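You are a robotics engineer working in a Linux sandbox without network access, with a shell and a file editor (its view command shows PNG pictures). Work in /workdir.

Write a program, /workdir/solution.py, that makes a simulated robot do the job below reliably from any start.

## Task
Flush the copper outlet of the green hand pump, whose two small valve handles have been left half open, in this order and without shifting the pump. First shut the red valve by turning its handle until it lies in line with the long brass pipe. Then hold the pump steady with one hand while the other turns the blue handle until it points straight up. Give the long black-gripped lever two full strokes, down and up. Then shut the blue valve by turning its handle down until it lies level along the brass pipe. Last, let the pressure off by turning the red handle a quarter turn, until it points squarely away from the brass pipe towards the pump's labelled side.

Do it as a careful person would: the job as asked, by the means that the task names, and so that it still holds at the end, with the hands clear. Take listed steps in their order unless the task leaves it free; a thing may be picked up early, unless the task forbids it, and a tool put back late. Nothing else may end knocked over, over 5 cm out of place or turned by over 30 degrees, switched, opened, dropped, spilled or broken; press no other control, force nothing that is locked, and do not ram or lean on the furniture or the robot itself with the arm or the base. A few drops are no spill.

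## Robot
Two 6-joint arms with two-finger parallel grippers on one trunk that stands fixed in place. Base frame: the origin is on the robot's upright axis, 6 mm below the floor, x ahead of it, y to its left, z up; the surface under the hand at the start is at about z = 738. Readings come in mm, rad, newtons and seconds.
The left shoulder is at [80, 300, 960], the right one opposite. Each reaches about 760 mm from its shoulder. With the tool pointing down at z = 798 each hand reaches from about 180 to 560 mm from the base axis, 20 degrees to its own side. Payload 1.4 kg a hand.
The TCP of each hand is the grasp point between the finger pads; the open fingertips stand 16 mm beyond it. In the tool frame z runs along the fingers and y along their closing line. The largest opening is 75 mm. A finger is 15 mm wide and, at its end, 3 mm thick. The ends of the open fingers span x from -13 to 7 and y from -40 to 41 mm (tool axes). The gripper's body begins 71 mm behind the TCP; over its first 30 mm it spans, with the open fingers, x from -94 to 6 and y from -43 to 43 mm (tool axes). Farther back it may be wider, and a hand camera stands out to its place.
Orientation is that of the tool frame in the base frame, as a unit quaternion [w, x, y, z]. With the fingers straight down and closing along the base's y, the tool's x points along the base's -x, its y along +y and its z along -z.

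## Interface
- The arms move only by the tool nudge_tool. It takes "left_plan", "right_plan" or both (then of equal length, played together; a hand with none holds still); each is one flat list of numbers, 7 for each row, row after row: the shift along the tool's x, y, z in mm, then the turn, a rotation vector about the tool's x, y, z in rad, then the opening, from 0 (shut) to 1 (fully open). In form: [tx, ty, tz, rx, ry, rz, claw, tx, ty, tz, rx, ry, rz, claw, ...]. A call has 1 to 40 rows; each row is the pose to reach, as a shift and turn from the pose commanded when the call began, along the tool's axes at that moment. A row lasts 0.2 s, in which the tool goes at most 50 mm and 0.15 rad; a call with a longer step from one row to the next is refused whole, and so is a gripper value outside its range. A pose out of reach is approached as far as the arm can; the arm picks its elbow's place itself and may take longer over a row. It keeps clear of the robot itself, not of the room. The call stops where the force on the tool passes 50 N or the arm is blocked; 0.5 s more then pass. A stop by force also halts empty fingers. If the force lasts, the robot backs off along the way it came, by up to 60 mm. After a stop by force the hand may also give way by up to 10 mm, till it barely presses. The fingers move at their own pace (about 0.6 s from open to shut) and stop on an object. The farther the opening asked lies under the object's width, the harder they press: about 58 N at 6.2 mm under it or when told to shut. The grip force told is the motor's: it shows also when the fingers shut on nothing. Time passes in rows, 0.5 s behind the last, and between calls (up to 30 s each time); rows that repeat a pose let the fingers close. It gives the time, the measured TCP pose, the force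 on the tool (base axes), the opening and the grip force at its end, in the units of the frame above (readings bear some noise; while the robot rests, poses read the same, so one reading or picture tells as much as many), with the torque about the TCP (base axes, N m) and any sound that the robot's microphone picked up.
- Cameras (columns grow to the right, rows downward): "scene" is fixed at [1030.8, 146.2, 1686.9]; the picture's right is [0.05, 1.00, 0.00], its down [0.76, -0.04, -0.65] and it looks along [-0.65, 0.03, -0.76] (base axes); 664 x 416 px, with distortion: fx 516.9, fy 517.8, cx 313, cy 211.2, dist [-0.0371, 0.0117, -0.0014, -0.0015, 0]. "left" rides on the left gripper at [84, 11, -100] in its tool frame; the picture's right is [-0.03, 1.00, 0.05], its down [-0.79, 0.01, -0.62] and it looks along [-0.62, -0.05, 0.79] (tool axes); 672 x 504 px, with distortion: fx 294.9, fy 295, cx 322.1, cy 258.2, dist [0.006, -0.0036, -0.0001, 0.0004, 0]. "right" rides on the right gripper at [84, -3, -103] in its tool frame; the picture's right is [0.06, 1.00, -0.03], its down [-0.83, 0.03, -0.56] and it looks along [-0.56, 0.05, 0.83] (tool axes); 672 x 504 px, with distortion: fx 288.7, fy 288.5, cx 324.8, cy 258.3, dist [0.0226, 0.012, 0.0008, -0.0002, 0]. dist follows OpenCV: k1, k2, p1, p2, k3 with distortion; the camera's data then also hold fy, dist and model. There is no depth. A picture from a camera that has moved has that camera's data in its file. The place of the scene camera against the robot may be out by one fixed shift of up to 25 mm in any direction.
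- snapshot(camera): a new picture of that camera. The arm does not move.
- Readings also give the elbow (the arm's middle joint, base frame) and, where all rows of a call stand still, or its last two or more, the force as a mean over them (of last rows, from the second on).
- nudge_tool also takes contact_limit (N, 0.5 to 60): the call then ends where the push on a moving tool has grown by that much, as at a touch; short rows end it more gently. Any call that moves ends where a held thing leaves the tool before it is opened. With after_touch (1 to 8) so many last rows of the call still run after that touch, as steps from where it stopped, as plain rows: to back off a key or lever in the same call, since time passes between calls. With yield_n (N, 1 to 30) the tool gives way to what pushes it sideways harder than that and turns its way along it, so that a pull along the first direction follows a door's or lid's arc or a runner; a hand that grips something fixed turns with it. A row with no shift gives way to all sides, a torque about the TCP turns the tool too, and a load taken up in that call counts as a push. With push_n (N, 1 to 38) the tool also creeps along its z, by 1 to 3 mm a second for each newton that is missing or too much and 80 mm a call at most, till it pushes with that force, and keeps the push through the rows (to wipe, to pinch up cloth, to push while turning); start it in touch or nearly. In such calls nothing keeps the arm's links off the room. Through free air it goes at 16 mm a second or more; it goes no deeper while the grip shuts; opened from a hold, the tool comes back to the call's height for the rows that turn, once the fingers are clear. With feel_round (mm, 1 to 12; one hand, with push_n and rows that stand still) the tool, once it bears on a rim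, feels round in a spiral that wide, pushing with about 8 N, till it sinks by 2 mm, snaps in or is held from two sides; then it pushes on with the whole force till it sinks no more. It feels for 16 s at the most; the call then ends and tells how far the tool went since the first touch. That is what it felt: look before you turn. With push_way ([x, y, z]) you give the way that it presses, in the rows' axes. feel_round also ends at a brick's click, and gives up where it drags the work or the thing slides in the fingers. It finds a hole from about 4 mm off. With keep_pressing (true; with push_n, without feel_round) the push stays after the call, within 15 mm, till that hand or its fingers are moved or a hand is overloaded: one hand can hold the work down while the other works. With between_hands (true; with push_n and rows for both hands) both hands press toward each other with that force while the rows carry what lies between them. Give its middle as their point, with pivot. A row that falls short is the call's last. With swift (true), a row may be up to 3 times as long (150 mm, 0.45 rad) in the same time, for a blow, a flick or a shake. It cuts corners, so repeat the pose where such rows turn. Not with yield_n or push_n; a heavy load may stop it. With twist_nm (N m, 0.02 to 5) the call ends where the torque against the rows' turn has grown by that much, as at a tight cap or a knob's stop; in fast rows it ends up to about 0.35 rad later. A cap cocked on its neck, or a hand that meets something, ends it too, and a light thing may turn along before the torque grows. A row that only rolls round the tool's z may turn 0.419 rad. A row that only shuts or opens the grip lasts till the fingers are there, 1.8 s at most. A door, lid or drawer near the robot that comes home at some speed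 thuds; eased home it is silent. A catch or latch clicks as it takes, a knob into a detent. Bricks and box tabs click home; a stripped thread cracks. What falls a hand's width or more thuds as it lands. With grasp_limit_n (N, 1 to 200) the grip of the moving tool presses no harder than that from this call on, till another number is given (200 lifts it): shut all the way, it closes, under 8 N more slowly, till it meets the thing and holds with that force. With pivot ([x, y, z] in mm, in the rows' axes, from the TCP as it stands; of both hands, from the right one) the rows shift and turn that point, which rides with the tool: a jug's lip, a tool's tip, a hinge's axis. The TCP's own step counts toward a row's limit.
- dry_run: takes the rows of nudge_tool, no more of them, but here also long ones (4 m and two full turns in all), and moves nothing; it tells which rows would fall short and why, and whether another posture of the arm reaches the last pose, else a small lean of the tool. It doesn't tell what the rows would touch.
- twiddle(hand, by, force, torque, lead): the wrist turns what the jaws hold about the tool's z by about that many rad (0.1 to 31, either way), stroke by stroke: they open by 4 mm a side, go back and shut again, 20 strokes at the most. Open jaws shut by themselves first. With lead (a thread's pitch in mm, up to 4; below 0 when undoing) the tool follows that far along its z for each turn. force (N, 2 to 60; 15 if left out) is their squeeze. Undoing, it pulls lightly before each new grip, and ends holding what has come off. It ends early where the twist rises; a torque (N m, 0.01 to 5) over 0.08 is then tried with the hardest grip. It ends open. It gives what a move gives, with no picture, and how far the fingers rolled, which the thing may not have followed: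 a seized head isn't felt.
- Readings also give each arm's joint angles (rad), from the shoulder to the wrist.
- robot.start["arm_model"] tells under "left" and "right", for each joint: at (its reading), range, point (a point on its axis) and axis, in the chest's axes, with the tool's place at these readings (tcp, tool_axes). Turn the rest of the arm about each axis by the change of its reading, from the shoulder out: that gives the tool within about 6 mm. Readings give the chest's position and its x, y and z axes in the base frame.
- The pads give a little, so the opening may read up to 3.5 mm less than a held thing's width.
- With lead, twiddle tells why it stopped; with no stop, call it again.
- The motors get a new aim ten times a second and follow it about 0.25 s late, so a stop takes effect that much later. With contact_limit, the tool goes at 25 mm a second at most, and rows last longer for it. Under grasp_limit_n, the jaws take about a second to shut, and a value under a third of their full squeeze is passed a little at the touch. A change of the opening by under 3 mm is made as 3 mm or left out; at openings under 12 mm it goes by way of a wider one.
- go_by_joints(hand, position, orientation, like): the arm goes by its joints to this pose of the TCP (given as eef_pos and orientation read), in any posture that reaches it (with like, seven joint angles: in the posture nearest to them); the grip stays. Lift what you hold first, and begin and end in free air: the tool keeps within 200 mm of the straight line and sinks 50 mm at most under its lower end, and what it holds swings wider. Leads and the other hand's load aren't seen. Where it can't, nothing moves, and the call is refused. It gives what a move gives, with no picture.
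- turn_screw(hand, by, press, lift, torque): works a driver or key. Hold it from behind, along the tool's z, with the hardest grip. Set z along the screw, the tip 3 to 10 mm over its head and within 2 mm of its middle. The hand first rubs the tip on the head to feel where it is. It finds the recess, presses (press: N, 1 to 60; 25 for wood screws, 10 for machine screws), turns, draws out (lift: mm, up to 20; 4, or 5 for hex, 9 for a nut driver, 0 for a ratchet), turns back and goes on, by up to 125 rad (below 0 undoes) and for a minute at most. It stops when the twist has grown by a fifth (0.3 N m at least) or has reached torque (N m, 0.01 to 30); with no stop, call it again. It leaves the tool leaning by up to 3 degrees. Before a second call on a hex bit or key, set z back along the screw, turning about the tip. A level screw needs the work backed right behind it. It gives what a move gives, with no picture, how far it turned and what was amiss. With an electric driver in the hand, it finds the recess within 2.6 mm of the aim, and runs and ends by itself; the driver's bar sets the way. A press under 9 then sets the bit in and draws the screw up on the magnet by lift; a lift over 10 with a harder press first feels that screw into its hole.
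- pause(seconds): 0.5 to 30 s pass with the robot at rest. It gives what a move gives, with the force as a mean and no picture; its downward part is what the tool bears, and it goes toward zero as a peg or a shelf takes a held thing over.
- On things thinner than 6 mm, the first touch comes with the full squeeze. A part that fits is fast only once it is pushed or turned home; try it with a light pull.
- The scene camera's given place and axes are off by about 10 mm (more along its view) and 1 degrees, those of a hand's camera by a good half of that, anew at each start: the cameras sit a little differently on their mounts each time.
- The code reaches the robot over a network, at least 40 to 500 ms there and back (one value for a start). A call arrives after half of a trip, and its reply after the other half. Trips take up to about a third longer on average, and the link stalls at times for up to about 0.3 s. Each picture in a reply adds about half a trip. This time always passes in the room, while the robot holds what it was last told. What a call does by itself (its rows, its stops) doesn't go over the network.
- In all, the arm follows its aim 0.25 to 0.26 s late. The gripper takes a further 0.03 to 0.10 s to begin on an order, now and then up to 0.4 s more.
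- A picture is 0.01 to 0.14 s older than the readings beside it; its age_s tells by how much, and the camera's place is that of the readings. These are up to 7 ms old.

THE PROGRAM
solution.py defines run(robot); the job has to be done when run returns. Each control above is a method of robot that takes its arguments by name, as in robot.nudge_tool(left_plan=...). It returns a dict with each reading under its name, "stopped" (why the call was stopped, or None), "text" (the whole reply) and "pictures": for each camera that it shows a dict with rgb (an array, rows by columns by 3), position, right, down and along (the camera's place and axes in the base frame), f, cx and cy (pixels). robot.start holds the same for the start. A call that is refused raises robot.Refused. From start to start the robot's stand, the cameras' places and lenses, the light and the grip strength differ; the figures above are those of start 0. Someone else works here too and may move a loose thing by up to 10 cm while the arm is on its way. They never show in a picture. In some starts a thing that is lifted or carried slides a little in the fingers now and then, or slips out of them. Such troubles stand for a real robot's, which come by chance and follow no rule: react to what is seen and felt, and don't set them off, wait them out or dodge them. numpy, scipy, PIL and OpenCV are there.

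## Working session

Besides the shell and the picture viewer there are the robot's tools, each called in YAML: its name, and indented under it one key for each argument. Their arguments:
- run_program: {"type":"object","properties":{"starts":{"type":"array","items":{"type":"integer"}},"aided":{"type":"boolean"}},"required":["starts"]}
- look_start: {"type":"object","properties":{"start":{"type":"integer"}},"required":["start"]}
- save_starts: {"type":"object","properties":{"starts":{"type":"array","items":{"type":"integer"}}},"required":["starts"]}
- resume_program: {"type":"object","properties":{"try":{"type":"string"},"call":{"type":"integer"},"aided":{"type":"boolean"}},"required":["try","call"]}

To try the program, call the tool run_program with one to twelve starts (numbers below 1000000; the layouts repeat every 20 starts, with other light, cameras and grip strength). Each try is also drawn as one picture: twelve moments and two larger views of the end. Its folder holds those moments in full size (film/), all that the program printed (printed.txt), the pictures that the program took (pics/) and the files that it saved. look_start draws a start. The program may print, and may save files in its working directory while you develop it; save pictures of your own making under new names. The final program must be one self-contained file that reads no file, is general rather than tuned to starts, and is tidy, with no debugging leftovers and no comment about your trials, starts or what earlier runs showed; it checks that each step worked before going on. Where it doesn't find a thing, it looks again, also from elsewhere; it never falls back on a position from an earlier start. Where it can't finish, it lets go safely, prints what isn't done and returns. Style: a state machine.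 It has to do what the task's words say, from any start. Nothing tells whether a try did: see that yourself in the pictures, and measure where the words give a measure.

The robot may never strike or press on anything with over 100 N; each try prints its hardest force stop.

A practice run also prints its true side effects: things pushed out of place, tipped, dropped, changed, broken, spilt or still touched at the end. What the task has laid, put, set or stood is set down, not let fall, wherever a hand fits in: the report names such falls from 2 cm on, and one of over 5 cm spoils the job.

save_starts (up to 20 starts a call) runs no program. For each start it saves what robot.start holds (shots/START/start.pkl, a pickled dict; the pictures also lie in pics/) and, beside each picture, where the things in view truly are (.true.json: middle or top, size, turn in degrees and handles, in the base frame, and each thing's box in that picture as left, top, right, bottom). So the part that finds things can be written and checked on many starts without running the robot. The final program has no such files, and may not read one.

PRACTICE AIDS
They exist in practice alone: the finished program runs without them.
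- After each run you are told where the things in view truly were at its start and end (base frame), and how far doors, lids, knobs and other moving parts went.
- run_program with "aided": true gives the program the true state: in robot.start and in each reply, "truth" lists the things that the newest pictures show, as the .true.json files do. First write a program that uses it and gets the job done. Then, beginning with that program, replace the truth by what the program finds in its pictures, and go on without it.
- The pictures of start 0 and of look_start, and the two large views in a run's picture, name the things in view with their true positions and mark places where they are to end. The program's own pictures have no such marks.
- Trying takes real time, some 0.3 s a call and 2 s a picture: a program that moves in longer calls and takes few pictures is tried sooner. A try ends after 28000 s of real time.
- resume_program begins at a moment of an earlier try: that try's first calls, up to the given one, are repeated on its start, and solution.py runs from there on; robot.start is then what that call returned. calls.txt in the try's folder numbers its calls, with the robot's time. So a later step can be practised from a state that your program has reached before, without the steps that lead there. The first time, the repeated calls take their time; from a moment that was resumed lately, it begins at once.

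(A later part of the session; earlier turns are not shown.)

```bash
cd /workdir && sed -n 420,780p solution.py
```

```text
        return angle if len(results) > 55 and found > max(6, 0.38 * whole) else None


def surface_points(eye, angles, rng):
    """Points of the pump seen from `eye`, with their materials and weights for a match by area."""
    poses = part_poses(angles)
    aims = [rng.uniform((-110, -215, -25), (110, 215, 150), (900, 3))]
    aims += [pose(rng.uniform(s.corners.min(0), s.corners.max(0), (16, 3))) for s, pose in zip(PUMP, poses)]
    aims = np.vstack(aims)
    rays = unit(aims - eye)
    depths = np.array([s.hit(p.inv()(eye), rays @ p.R) for s, p in zip(PUMP, poses)])
    met = np.isfinite(depths.min(0))
    names = np.array([s.material for s in PUMP])[depths.argmin(0)]
    points = np.where(met[:, None], eye + rays * np.where(met, depths.min(0), 0)[:, None], aims)
    groups = [(~met, "green", -0.8, 120)]
    groups += [(met & (names == name), name, weight, count) for name, weight, count in (
        ("green", 1.0, 130), ("white", 0.3, 30), ("brass", 0.8, 80), ("red", 0.15, 10), ("blue", 0.25, 10))]
    groups.append((met & (names == "white"), "green", -0.3, 30))
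    chosen = [np.flatnonzero(mask)[rng.permutation(mask.sum())[:count]] for mask, _, _, count in groups]
    materials = np.concatenate([np.full(len(c), MATERIALS.index(g[1])) for c, g in zip(chosen, groups)])
    weights = np.concatenate([np.full(len(c), g[2] / max(len(c), 1)) for c, g in zip(chosen, groups)])
    return points[np.concatenate(chosen)], materials, weights


def search_by_area(picture, camera, doubt, angles, rng):
    """The camera pose that matches the picture's colours best; `doubt` is the covariance of `camera`."""
    mean, covariance, eye = np.zeros(6), doubt, camera.p
    for count in (8000, 2500, 1200, 800, 600, 600, 400, 400, 400):
        points, materials, weights = surface_points(eye, angles, rng)
        tries = rng.multivariate_normal(mean, covariance, count)
        local = (points - (camera.p + tries[:, None, :3])) @ (rot(tries[:, 3:]) @ camera.R)
        pixels = picture.project(local.swapaxes(0, 1).astype(np.float32))
        scores = weights @ ((picture.look(materials, pixels) - 0.3) * sample(picture.free, pixels))
        scores -= 0.004 * (tries @ np.linalg.inv(doubt) * tries).sum(1)
        best = tries[np.argsort(-scores)[:24]]
        mean, covariance = best[:12].mean(0), 1.2 * np.cov(best.T) + 0.04 * covariance
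        eye = camera.p + mean[:3]
    return camera.moved(mean)


FINGER_RIM = np.array([(6.5, 22.7, -49), (6.5, 6.5, -10.5), (6.5, 1.8, 16.1), (6.5, -1.2, 14.8),
                       (-6.7, -1.4, 12.5), (-50.9, 1.7, -35)])     # a finger's outline, from its pad


def find_mount(pictures, mount, gap):
    """Correct the camera's place on the hand by where the open fingers show in its pictures."""
    pieces = [(a + (b - a) * t, unit(b - a)) for a, b in zip(FINGER_RIM, FINGER_RIM[1:])
              for t in np.linspace(0.1, 0.9, 4 + int(np.linalg.norm(b - a) / 4))]
    rim = np.array(pieces) + ((0, gap / 2, 0), (0, 0, 0))
    rim = np.vstack([rim, rim * (1, -1, 1)])
    points, lens = mount.inv()(rim[:, 0]), pictures[0]
    along = lens.project(points + rim[:, 1] @ mount.R) - lens.project(points)
    normals = unit(along[:, ::-1] * (1, -1))
    shift = np.zeros(3)
    for span, step, depth, blur in ((18, 1.0, 1, 1.5), (2, 0.2, 2, 0.5)):
        line = np.arange(-span, span + 0.01, step)
        shifts = shift + np.stack(np.meshgrid(line, line, depth * line[::2]), -1).reshape(-1, 3)
        pixels = lens.project(points - shifts[:, None])
        scores = np.zeros(len(shifts))
        for picture in pictures:
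            image = cv2.GaussianBlur(picture.smooth, (0, 0), blur)
            change = sample(image, pixels + normals) - sample(image, pixels - normals)
            contrast = np.linalg.norm(change + 2 * (change - change.mean(2, keepdims=True)), axis=2)
            scores += (contrast / (contrast + 40)).mean(1) / len(pictures)
        shift = shifts[np.argmax(scores - 5e-5 * (shifts ** 2).sum(1))]
    return mount.shifted(mount.R @ shift)


# ---------------------------------------------------------------- the arms

FULL_GAP = 75.0
STIFFNESS = 1000.0 * np.array([80, 80, 80, 10, 10, 10])     # of the joints, N mm per rad
AHEAD = np.array([600.0, 0.0, 750.0])                       # the middle of the space that both arms reach


class Arm:
    """One arm: its kinematics, its latest readings and what it was last told."""

    def __init__(self, hand, start):
        model = start["arm_model"][hand]
        chest = Pose(np.transpose(start["chest axes"]), start["chest position"])
        tool = Pose(Rotation.from_matrix(np.transpose(model["tool_axes"])).as_matrix(), model["tcp"])
        self.hand, self.rest_pose = hand, chest @ tool
        self.used = np.ptp(model["range"], axis=1) > 0
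        self.rest, self.limits, points, axes = (np.array(model[key])[self.used]
                                                for key in ("at", "range", "point", "axis"))
        self.points, self.axes = chest(points), unit(axes @ chest.R.T)
        self.read(start)
        self.command, self.opening = self.reading, FULL_GAP

    def read(self, reply):
        w, x, y, z = reply[f"{self.hand}_orientation"]
        self.reading = Pose(Rotation.from_quat([x, y, z, w]).as_matrix(), reply[f"{self.hand}_eef_pos"])
        self.posture = list(reply[f"{self.hand}_joint angles"])
        self.joints = np.array(self.posture)[self.used]
        self.felt = np.array([reply[f"{self.hand}_ft_force"], 1000 * np.array(reply[f"{self.hand}_torque"])])
        self.gap = reply[f"{self.hand}_finger_gap"]

    def forward(self, joints):
        """The tool's pose at these joint angles, and how it changes with each of them."""
        moved, points, axes = Pose(), [], []
        for point, axis, turn in zip(self.points, self.axes, rot(self.axes * (joints - self.rest)[:, None])):
            points.append(moved(point))
            axes.append(moved.R @ axis)
            moved = moved @ Pose(turn, point - turn @ point)
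        tool = moved @ self.rest_pose
        return tool, np.hstack([np.cross(axes, tool.p - points), axes]).T

    def solve(self, pose, joints=None):
        """The joint angles that come nearest to `pose`, and by how much (mm) they miss it."""
        joints, weights = self.rest if joints is None else joints, np.repeat([1, 100], 3)
        for _ in range(40):
            tool, jacobian = self.forward(joints)
            miss, slope = weights * tool.way_to(pose), weights[:, None] * jacobian
            for _ in range(2):
                step = np.linalg.solve(slope.T @ slope + 100 * np.eye(6), slope.T @ miss)
                slope[:, np.where(step < 0, joints <= self.limits[:, 0], joints >= self.limits[:, 1])] = 0
            if np.abs(step).max() < 1e-4:
                break
            joints = np.clip(joints + step * min(1, 0.3 / np.abs(step).max()), *self.limits.T)
        return joints, np.linalg.norm(miss)


class Belief:
    """A Kalman filter over the pump's place, turn and size and the errors in the joint readings.

    Each joint has a lasting error and a passing one that changes as the arm moves. Poses "on the
    pump" are in the model's axes, in real millimetres.
    """

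    LASTING = np.radians([1.0, 1.2, 1.2, 2.5, 2.5, 2.5])
    PASSING = np.radians([0.2, 0.3, 0.3, 0.5, 0.5, 0.5])
    PLACES = {"left": 5, "right": 17}

    def __init__(self):
        self.state = np.concatenate([AHEAD, [0, 1], np.zeros(24)])
        unsure = np.concatenate([[130, 180, 90, 0.2, 0.06], *[self.LASTING, self.PASSING] * 2])
        self.covariance = np.diag(unsure ** 2)

    @property
    def pump(self):
        return Pose(rot(Z * self.state[3]), self.state[:3])

    @property
    def scale(self):
        return self.state[4]

    def _slip(self, arm, joints):
        """Where the tool truly is, seen from where it is read to be."""
        errors = self.state[self.PLACES[arm.hand]:][:12].reshape(2, 6).sum(0)
        return arm.forward(joints)[0].inv() @ arm.forward(joints + errors)[0]

    def tool(self, arm):
        """The tool's true pose on the pump."""
        return self.pump.inv() @ arm.reading @ self._slip(arm, arm.joints)

    def reading_for(self, arm, goal):
        """What the arm has to read for its tool to be truly at `goal` on the pump."""
        goal = self.pump @ goal
        return goal @ self._slip(arm, arm.solve(goal, arm.joints)[0]).inv()

    def arm_moved(self, hand, travel):
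        kept, passing = 0.95 * np.exp(-travel / 0.5), self.PLACES[hand] + np.arange(6, 12)
        self.state[passing] *= kept
        self.covariance[passing] *= kept
        self.covariance[:, passing] *= kept
        self.covariance[passing, passing] += (1 - kept ** 2) * self.PASSING ** 2

    def pump_moved(self, shift, turn):
        self.covariance[[0, 1, 3], [0, 1, 3]] += np.square([shift, shift, turn])

    def _camera(self, arm, mount):
        camera = self.tool(arm) @ mount
        return Pose(camera.R, camera.p / self.scale)

    def _slopes(self, arm, mount):
        state, camera, columns = self.state, self._camera(arm, mount), []
        for change in 1e-4 * np.eye(len(state)):
            self.state = state + change
            columns.append(camera.way_to(self._camera(arm, mount)) / 1e-4)
        self.state = state
        return camera, np.transpose(columns)

    def expect(self, arm, mount):
        """Where the arm's camera should be in the model frame, and the covariance of that."""
        camera, slopes = self._slopes(arm, mount)
        return camera, slopes @ self.covariance @ slopes.T

    def learn(self, arm, mount, sighting):
        before = self.state
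        for _ in range(3):
            camera, slopes = self._slopes(arm, mount)
            unsure = slopes @ self.covariance @ slopes.T + sighting.doubt
            gain = self.covariance @ slopes.T @ np.linalg.inv(unsure)
            self.state = before + gain @ (camera.way_to(sighting.camera) + slopes @ (self.state - before))
        self.covariance -= gain @ slopes @ self.covariance
        self.covariance = (self.covariance + self.covariance.T) / 2


class Rig:
    """The robot, moved and read in poses on the pump."""

    def __init__(self, robot):
        self.robot, self.belief, self.rng = robot, Belief(), np.random.default_rng(0)
        self.left, self.right = self.arms = [Arm(hand, robot.start) for hand in HANDS]
        self.angles = {"red": 45.0, "blue": 45.0, "lever": HINGES["lever"].travel}
        self.mounts = {}

    def other(self, arm):
        return self.left if arm is self.right else self.right

    def send(self, arm, commands, opening=None, speed=25, **options):
        """Command straight moves through poses in the base frame, at `speed` mm a row."""
        arm.opening = arm.opening if opening is None else opening
        poses, joints = [], arm.joints
        for first, second in zip([arm.command, *commands], commands):
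            way = first.way_to(second)
            count = int(max(np.linalg.norm(way[:3]), 200 * np.linalg.norm(way[3:])) / speed) + 1
            for share in np.arange(1, count + 1) / count:
                joints, miss = arm.solve(first.moved(share * way), joints)
                if miss > 20:
                    raise Trouble(f"the {arm.hand} arm can't reach")
                poses.append(arm.forward(joints)[0])
        for first in range(0, len(poses), 40):
            self._nudge(arm, poses[first:first + 40], options)

    def _nudge(self, arm, poses, options):
        rows = [[*Pose().way_to(arm.command.inv() @ pose), arm.opening / FULL_GAP] for pose in poses]
        plan = {f"{arm.hand}_plan": np.ravel(rows).tolist()}
        self._move(arm, poses[-1], self.robot.nudge_tool, **plan, **options)

    def restate(self, arm):
        """Give the command anew as a whole; rows count from it, and the robot may have eased it."""
        x, y, z, w = Rotation.from_matrix(arm.command.R).as_quat().tolist()
        with suppress(self.robot.Refused):
            self._move(arm, arm.command, self.robot.go_by_joints, hand=arm.hand,
                       position=arm.command.p.tolist(), orientation=[w, x, y, z], like=arm.posture)

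    def _move(self, arm, command, control, **arguments):
        before, reply = arm.joints, control(**arguments)
        for each in self.arms:
            each.read(reply)
        self.belief.arm_moved(arm.hand, np.abs(arm.joints - before).max())
        arm.command = arm.reading if reply["stopped"] else command
        if reply["stopped"]:
            raise Trouble(f"the {arm.hand} arm was stopped: {reply['stopped']}")

    def go(self, arm, *goals, **options):
        self.send(arm, [self.belief.reading_for(arm, goal) for goal in goals], **options)

    def travel(self, arm, goal, speed=25):
        """Take the open hand to `goal`, passing over the lower end of the way to keep above other things."""
        low, high = sorted((self.belief.tool(arm), goal), key=lambda pose: pose.p[2])
        over = [low.shifted(rise * Z) for rise in (100, 70, 40) if rise < high.p[2] - low.p[2]]
        via = [pose for pose in over if self.reaches(arm, pose)][:1]
        self.go(arm, *via, goal, opening=FULL_GAP, speed=speed)

    def fingers(self, arm, opening, **options):
        self.send(arm, [arm.command] * 3, opening, **options)

    def joints_for(self, arm, goal):
        return arm.solve(self.belief.reading_for(arm, goal), arm.joints)

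    def reaches(self, arm, goal, spare=8):
        """Whether the arm could take up `goal` even `spare` mm farther from its shoulder."""
        outward = unit(goal.p - self.belief.pump.inv()(arm.points[1]))
        return all(self.joints_for(arm, goal.shifted(k * outward))[1] < 0.5 for k in (0, spare))

    def creep(self, arm, goal):
        """Advance to `goal` in ever shorter steps, each correcting what friction left over of the last."""
        for _ in range(14):
            rest = -goal.inv()(self.belief.tool(arm).p)[2]
            if rest < 1.2:
                return
            joints = self.joints_for(arm, behind(goal, max(rest - 10, 0.55 * rest - 1, 0.3)))[0]
            told = arm.solve(arm.command, arm.joints)[0]
            self.send(arm, [arm.forward(told + joints - arm.joints)[0]], speed=6)
            if np.linalg.norm(arm.reading.p - arm.command.p) > 20:
                break
        raise Trouble(f"the {arm.hand} hand met something")

    def strain(self, arm, goal, wrench, **options):
        """Command the soft joints so that the tool is at `goal` while it exerts `wrench` (N, N mm).

        Gives the wrench that the tool then exerts by the readings.
        """
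        joints = self.joints_for(arm, goal)[0]
        torques = (wrench.reshape(2, 3) @ self.belief.pump.R.T).ravel() @ arm.forward(joints)[1]
        told = np.clip(joints + torques / STIFFNESS, *arm.limits.T)
        self.send(arm, [arm.forward(told)[0]], **options)
        return -(arm.felt @ self.belief.pump.R).ravel()

    def picture(self, arm):
        """A new picture from the arm's camera, without the parts that the hands cover."""
        picture = Picture(self.robot.snapshot(camera=arm.hand)["pictures"][arm.hand])
        if arm.hand not in self.mounts:
            pictures = [picture, Picture(self.robot.start["pictures"][arm.hand])]
            self.mounts[arm.hand] = find_mount(pictures, arm.reading.inv() @ picture.pose, arm.gap)
        from_tool, other = self.mounts[arm.hand].inv(), self.other(arm)
        from_other = from_tool @ self.belief.tool(arm).inv() @ self.belief.tool(other)
        for corners in hand_parts(arm.gap):
            picture.hide(from_tool(corners))
        for corners in hand_parts(other.gap) + WRIST_PARTS:
            picture.hide(from_other(corners))
        return picture

    def look(self, arm):
        """Find the pump in a new picture and learn from it. Gives the sighting, or None."""
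        picture, mount = self.picture(arm), self.mounts[arm.hand]
        camera, doubt = self.belief.expect(arm, mount)
        fits = []
        for reach in (0, 8, 60, 120):
            guess = camera
            if reach:
                guess = search_by_area(picture, camera, doubt + spread(reach, 2), self.angles, self.rng)
            sighting = Sighting(picture, guess, self.angles).refine()
            if sighting.match > 0.25:
                sighting.refine((3, 2, 1.2, 0.8))
            way = camera.way_to(sighting.camera)
            expected = way @ np.linalg.solve(doubt + sighting.doubt, way) < 60
            match, support = (0.33, 60) if expected and np.trace(doubt[:3, :3]) < 20 ** 2 else (0.4, 150)
            if sighting.match > match and sighting.support > support:
                fits.append((sighting, expected))
                if sighting.match > 0.41:
                    break
        if not fits:
            return None
        sighting, expected = max(fits, key=lambda fit: fit[0].match)
        if not expected:
            self.belief.pump_moved(100, 0.3)
        self.belief.learn(arm, mount, sighting)
        return sighting

    def viewpoint(self, target, distance, yaw, pitch):
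        """The tool pose from which the hand's camera sees `target` (model frame) clear of the fingers."""
        R = tool_axes(yaw, pitch)
        return Pose(R, np.multiply(target, self.belief.scale) - R @ (CAMERA_PLACE + distance * CLEAR_VIEW))


# ---------------------------------------------------------------- ways of holding the handles

def pointing(yaw, pitch):
    return tool_axes(yaw, pitch)[:, 2]


class Grip:
    """The hand on a hinge's handle, from one end of its travel to the other.

    The fingers point along `first` at angle 0 and along `last` at the far end. They roll so that
    the handle lies flat between them, with the tool's x along it (`side` 1) or against it (-1).
    The handle's point at `radius` from the hinge stays at `bite` in the tool frame.
    """

    def __init__(self, name, radius, bite, side, first, last):
        self.name, self.hinge, self.bite = name, HINGES[name], np.array(bite, float)
        self.radius, self.side, self.first, self.last = radius, side, first, last

    def along(self, angle):
        return self.hinge.at(angle).R @ -Y

    def angle_of(self, along):
```

```bash
cd /workdir && sed -n 780,1141p solution.py
```

```text
    def angle_of(self, along):
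        return np.degrees(np.arctan2(along @ self.along(90), along @ self.along(0)))

    def _pose(self, angle, roll_angle, scale):
        z = unit(self.first + (self.last - self.first) * angle / self.hinge.travel)
        y = self.side * unit(np.cross(z, self.along(roll_angle)))
        R = np.column_stack([np.cross(y, z), y, z])
        return Pose(R, scale * (self.hinge.pivot + self.radius * self.along(angle)) - R @ self.bite)


class ValveGrip(Grip):
    """A stiff valve is squeezed and turned by the wrist, so that hardly any force acts on the pump."""

    step, play, beyond = 7, 1.5, 22     # degrees: of one move, of the hold, past the stop at most
    first_effort, gain, most = 400, 50, 3000    # N mm: to begin with, for each degree of lag, at most
    usual, extra = 900, 200             # N mm: the load of a free handle, the rise that marks its stop
    entry, leaving = 36, 28             # openings on the way in and out
    standoffs = (80, 41)                # distances at which the hand stops to look on its way in

    def pose(self, angle, scale):
        return self._pose(np.clip(angle, 0, self.hinge.travel), angle, scale)

    def opening(self, angle):
        return 0

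    def holds(self, gap):
        return 8 < gap < 24

    def angle(self, tool, scale):
        along = np.cross(self.hinge.axis, tool.R[:, 1])
        return self.angle_of(along * self.side * np.sign(along @ tool.R[:, 0]))

    def wrench(self, angle, scale):
        return np.concatenate([np.zeros(3), self.hinge.axis])

    def weight(self):
        """How hard to bear down (N), so that a twist about the upright doesn't turn the pump along."""
        return 15 * abs(self.hinge.axis[2])

    def path(self, angle, goal):
        return angle, (angle + goal) / 2, goal + (14 if goal > 0 else -14)


class LeverGrip(Grip):
    """The lever lies loosely between the fingers, which then can't tip the pump by it."""

    step, play, beyond = 4.5, 6, 9
    first_effort, gain, most = 0, 130, 9000
    usual, extra = 500, 500
    entry, leaving = 62, 50
    standoffs = (150, 90, 51)

    def pose(self, angle, scale):
        return self._pose(angle, 0.45 * angle, scale)

    def opening(self, angle):
        return 33 + 4 * int(np.clip(angle / 10, 0, 3))

    def holds(self, gap):
        return gap > 25

    def angle(self, tool, scale):
        return self.angle_of(tool(self.bite) - scale * self.hinge.pivot)

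    def wrench(self, angle, scale):
        return np.concatenate([self.along(angle + 90) / (scale * self.radius), np.zeros(3)])

    def weight(self):
        return 0

    def path(self, angle, goal):
        return np.linspace(0, self.hinge.travel, 3)


GRIPS = {       # the best first, then those that need less reach or less roll of the wrist
    "red": [ValveGrip("red", 33, (-7.5, 0, 10.5), -1, pointing(yaw, pitch), pointing(yaw, pitch))
            for pitch in (58, 54, 50, 45) for yaw in (-10, -20)]
    + [ValveGrip("red", 28, (-7.5, 0, 9.7), 1, pointing(yaw + 3, pitch + 2), pointing(yaw, pitch))
       for pitch in (58, 54, 50, 45) for yaw in (0, -8)],
    "blue": [ValveGrip("blue", 33, (0, 0, 7.5), -1, pointing(yaw - 8, pitch + 5), pointing(yaw, pitch))
             for yaw in (0, 10, 20) for pitch in (15, 7)],
    "lever": [LeverGrip("lever", 216, (-7, 0, 1), 1, pointing(yaw, pitch), pointing(yaw, 8))
              for pitch in (38, 34, 31, 28, 25) for yaw in (-18, -8, -28)],
}


class Hold:
    """A hand that has taken a handle and drives it with no more effort than that takes.

    A greater `firmness` asks for a greater rise of the load before a stop is believed.
    """

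    def __init__(self, rig, arm, grip, firmness):
        self.rig, self.arm, self.grip, self.scale = rig, arm, grip, rig.belief.scale
        self.extra, self.effort, self.weight = firmness * grip.extra, 0.0, 0.0

    def angle(self):
        tool = self.rig.belief.tool(self.arm)
        angle = self.grip.angle(tool, self.scale)
        astray = np.linalg.norm(tool.p - self.grip.pose(angle, self.scale).p)
        if astray > 16 or not self.grip.holds(self.arm.gap):
            raise Trouble(f"the fingers are not on the {self.grip.name} handle")
        return angle

    def drive(self, aim, effort, speed):
        """Make one move; gives the torque about the hinge that the hand then exerts."""
        grip, turning = self.grip, self.grip.wrench(aim, self.scale)
        self.weight = min(self.weight + 5, grip.weight())
        wrench = effort * turning + (0, 0, -self.weight, 0, 0, 0)
        exerted = self.rig.strain(self.arm, grip.pose(aim, self.scale), wrench,
                                  opening=grip.opening(aim), speed=speed)
        return exerted @ turning / (turning @ turning)

    def turn(self, goal):
        """Take the handle to the end of its travel at `goal`. Tells whether its stop was felt there."""
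        grip, way = self.grip, 1 if goal > 0 else -1
        self.effort += way * grip.first_effort
        self.rig.angles[grip.name] = goal
        self.rig.belief.pump_moved(1.0, 0.005)
        past, effort, loads = way * (self.angle() - goal), self.effort, [grip.usual]
        while past < grip.beyond:
            step = np.clip(-past, grip.step / 2, grip.step)
            aim = past + step
            load = way * self.drive(goal + way * aim, effort, speed=10 if aim < -grip.step / 2 else 3)
            past = way * (self.angle() - goal)
            loaded = load > max(loads[-4:]) + self.extra
            wound_up = way * (effort - self.effort) > 2.5 * self.extra
            stalled = aim - past > step / 2
            if (loaded and past > grip.play) or (stalled and (loaded or wound_up) and past > -1):
                return True
            if not stalled:
                self.effort = effort
                loads += [load] if past < 0 else []
            effort += way * grip.gain * (aim - past)
            if abs(effort) > grip.most:
                raise Trouble(f"the {grip.name} handle does not move")
        return False


# ---------------------------------------------------------------- the job

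class State(Enum):
    FIND_PUMP = "find the pump"
    SHUT_RED = "shut the red valve"
    OPEN_BLUE = "open the blue valve"
    STROKE = "give the lever two strokes"
    SHUT_BLUE = "shut the blue valve"
    OPEN_RED = "open the red valve"
    CLEAR_HANDS = "take the hands clear"
    RECOVER = "let go and look again"
    GIVE_UP = "give up"
    END = "end"


STEPS = (State.SHUT_RED, State.OPEN_BLUE, State.STROKE, State.SHUT_BLUE, State.OPEN_RED, State.CLEAR_HANDS)
TRIES = 4
SHUT, OPEN = 0.0, 90.0
DOWN, UP = 0.0, HINGES["lever"].travel
TOLERANCE = {"red": 4.5, "blue": 4.5, "lever": 2.0}     # degrees
LOOKOUTS = ((1120, 25, 50), (1060, 35, 58), (1140, 8, 45), (1060, 15, 35))      # height, inward yaw, pitch
VIEWS = {       # target in the model frame, distance, yaw; each hand waits at its first view
    "left": (((-50, 40, 160), 290, -5), ((-50, 20, 170), 230, -20), ((-50, 60, 160), 340, -15)),
    "right": (((-20, -40, 200), 440, 32), ((-60, -120, 180), 290, 8), ((-60, -110, 190), 330, 22)),
}


class Job:
    """The state machine. Each state's method does its work, checks it and names the next state."""

    def __init__(self, robot):
        self.rig = Rig(robot)
        self.belief, self.left, self.right = self.rig.belief, self.rig.left, self.rig.right
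        self.steps, self.lever_ends = list(STEPS), [DOWN, UP, DOWN, UP]
        self.at_pump = {}       # the hands that are close to the pump, with the opening to leave it by
        self.mishaps = (Trouble, robot.Refused)
        self.troubles = self.shortfalls = 0

    def run(self):
        state = State.FIND_PUMP
        while state is not State.END:
            try:
                state = getattr(self, state.name.lower())()
            except self.mishaps as trouble:
                self.troubles += 1
                print(f"Could not {state.value}: {trouble}.")
                state = State.RECOVER if self.troubles < TRIES else State.GIVE_UP

    def next_step(self):
        self.steps.pop(0)
        self.troubles = self.shortfalls = 0
        return self.steps[0] if self.steps else State.END

    # ---- states

    def find_pump(self):
        for lookout in LOOKOUTS:
            self.stand_back(lookout)
            if any([self.rig.look(arm) for arm in self.rig.arms]):
                self.measure(self.left, "red")
                self.measure(self.right, "blue", "lever")
                return self.steps[0]
        raise Trouble("no camera shows it")

    def shut_red(self):
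        self.set_valve(self.left, "red", SHUT)
        return self.next_step()

    def open_blue(self):
        self.steady_pump(self.left)
        self.set_valve(self.right, "blue", OPEN)
        self.let_go(self.left)
        return self.next_step()

    def stroke(self):
        self.measure(self.right, "lever")
        if self.lever_ends[:1] != [UP] and self.rig.angles["lever"] < UP - TOLERANCE["lever"]:
            self.lever_ends.insert(0, UP)
        hold = self.take(self.left, "lever", DOWN)
        while self.lever_ends:
            if not hold.turn(self.lever_ends[0]):
                self.confirm(self.right, "lever", self.lever_ends[0], views=1)
            self.lever_ends.pop(0)
        self.let_go(self.left)
        self.go_to_view(self.left, VIEWS["left"][0])
        self.confirm(self.right, "lever", UP)
        return self.next_step()

    def shut_blue(self):
        self.steady_pump(self.left)
        self.set_valve(self.right, "blue", SHUT)
        self.let_go(self.left)
        return self.next_step()

    def open_red(self):
        self.set_valve(self.left, "red", OPEN)
        return self.next_step()

    def clear_hands(self):
        self.stand_back(LOOKOUTS[0])
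        print("Done: the outlet is flushed, the blue valve is shut and the red valve is open.")
        return self.next_step()

    def recover(self):
        for arm in reversed(list(self.at_pump)):
            self.let_go(arm)
        return State.FIND_PUMP

    def give_up(self):
        try:
            self.recover()
            self.stand_back(LOOKOUTS[0])
        except self.mishaps as trouble:
            print(f"Could not take the hands clear: {trouble}.")
        print(f"Not done: {', '.join(step.value for step in self.steps)}.")
        return State.END

    # ---- looking

    def stand_back(self, lookout):
        """Raise both hands in front of the chest, with their cameras on the table."""
        height, yaw, pitch = lookout
        for arm, side in zip(self.rig.arms, (1, -1)):
            lifted = arm.command.shifted((-30, 0, 50 if arm.command.p[2] < height - 100 else 0))
            goal = Pose(tool_axes(-side * yaw, pitch), (300, side * 210, height))
            self.rig.send(arm, [lifted, goal], FULL_GAP)

    def go_to_view(self, arm, view):
        poses = [self.rig.viewpoint(*view, pitch) for pitch in (52, 47, 42, 37)]
        goal = next((pose for pose in poses if self.rig.reaches(arm, pose)), poses[-1])
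        if np.linalg.norm(self.belief.tool(arm).p - goal.p) > 15:
            self.rig.travel(arm, goal)

    def measure(self, arm, *names, views=None):
        """Read the angles of these hinges from the first of the hand's views that shows them."""
        missing = set(names)
        for view in VIEWS[arm.hand][:views]:
            self.go_to_view(arm, view)
            sighting = self.rig.look(arm)
            for name in list(missing) if sighting else ():
                angle = sighting.measure(name)
                if angle is not None:
                    self.rig.angles[name] = np.clip(angle, 0, HINGES[name].travel)
                    missing.remove(name)
            if not missing:
                return
        raise Trouble(f"the {' and '.join(sorted(missing))} handle is not to be seen")

    def confirm(self, arm, name, goal, views=None):
        self.measure(arm, name, views=views)
        short = abs(self.rig.angles[name] - goal)
        if short > TOLERANCE[name]:
            self.shortfalls += 1
            raise Trouble(f"the {name} handle stands {short:.0f} degrees short")
        self.rig.angles[name] = goal

    # ---- handling

    def approach(self, arm, pose_at, opening, leaving, standoffs):
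        """Bring the open fingers round a part, looking on the way; `pose_at` takes the pump's scale."""
        self.go_to_view(arm, VIEWS[arm.hand][0])
        self.rig.restate(arm)
        self.rig.travel(arm, behind(pose_at(self.belief.scale), standoffs[0]), speed=18)
        self.at_pump[arm] = leaving
        seen = False
        for standoff, nearer in zip(standoffs, (*standoffs[1:], 0)):
            seen = bool(self.rig.look(arm)) or seen
            goal = pose_at(self.belief.scale)
            if np.linalg.norm(self.belief.tool(arm).p - behind(goal, standoff).p) > 25:
                raise Trouble("the pump is not where it was")
            if nearer:
                self.rig.go(arm, behind(goal, nearer), opening=opening, speed=10)
        if not seen:
            raise Trouble("the pump is not to be seen from close by")
        self.rig.creep(arm, goal)

    def choose_grip(self, arm, name, goal):
        """The first grip that the arm reaches throughout, or failing that, up to the handle's stop."""
        angle = self.rig.angles[name]
        for limits in ((-np.inf, np.inf), (0, HINGES[name].travel)):
            for grip in GRIPS[name]:
                path = np.clip(grip.path(angle, goal), *limits)
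                if all(self.rig.reaches(arm, grip.pose(each, self.belief.scale)) for each in path):
                    return grip
        raise Trouble(f"the {name} handle is out of reach")

    def take(self, arm, name, goal):
        """Put the fingers on a hinge's handle; closing them may jolt the hand, which then tries anew."""
        grip, angle = self.choose_grip(arm, name, goal), self.rig.angles[name]
        self.approach(arm, lambda scale: grip.pose(angle, scale), grip.entry, grip.leaving, grip.standoffs)
        pose = grip.pose(angle, self.belief.scale)
        for allowed in (2.5, 3.0, 4.5):
            self.rig.fingers(arm, grip.opening(angle), grasp_limit_n=200)
            if abs(pose.inv()(self.belief.tool(arm).p)[2]) < allowed:
                return Hold(self.rig, arm, grip, firmness=1 + self.shortfalls)
            self.rig.fingers(arm, grip.entry)
            self.rig.go(arm, behind(pose, 15), speed=6)
            self.rig.creep(arm, pose)
        raise Trouble(f"the fingers do not sit well on the {name} handle")

    def set_valve(self, arm, name, goal):
        self.take(arm, name, goal).turn(goal)
        self.let_go(arm)
        self.confirm(arm, name, goal)

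    def steady_pump(self, arm):
        """Take the pump gently by the sides of its gauge's case, well away from the other hand."""
        self.approach(arm, lambda scale: behind(Pose(tool_axes(0, 25), scale * GAUGE.middle), 4),
                      FULL_GAP, FULL_GAP, (85, 49))
        self.rig.fingers(arm, 0, grasp_limit_n=20)
        if abs(arm.gap - self.belief.scale * np.ptp(GAUGE.corners[:, 1])) > 7:
            raise Trouble(f"the {arm.hand} hand has no hold on the pump")

    def let_go(self, arm):
        """Take the strain off, open the fingers and draw them straight back."""
        self.rig.send(arm, [arm.reading], speed=10)
        self.rig.fingers(arm, max(self.at_pump[arm], arm.opening))
        self.rig.go(arm, behind(self.belief.tool(arm), 70), speed=12)
        del self.at_pump[arm]


def run(robot):
    Job(robot).run()
```

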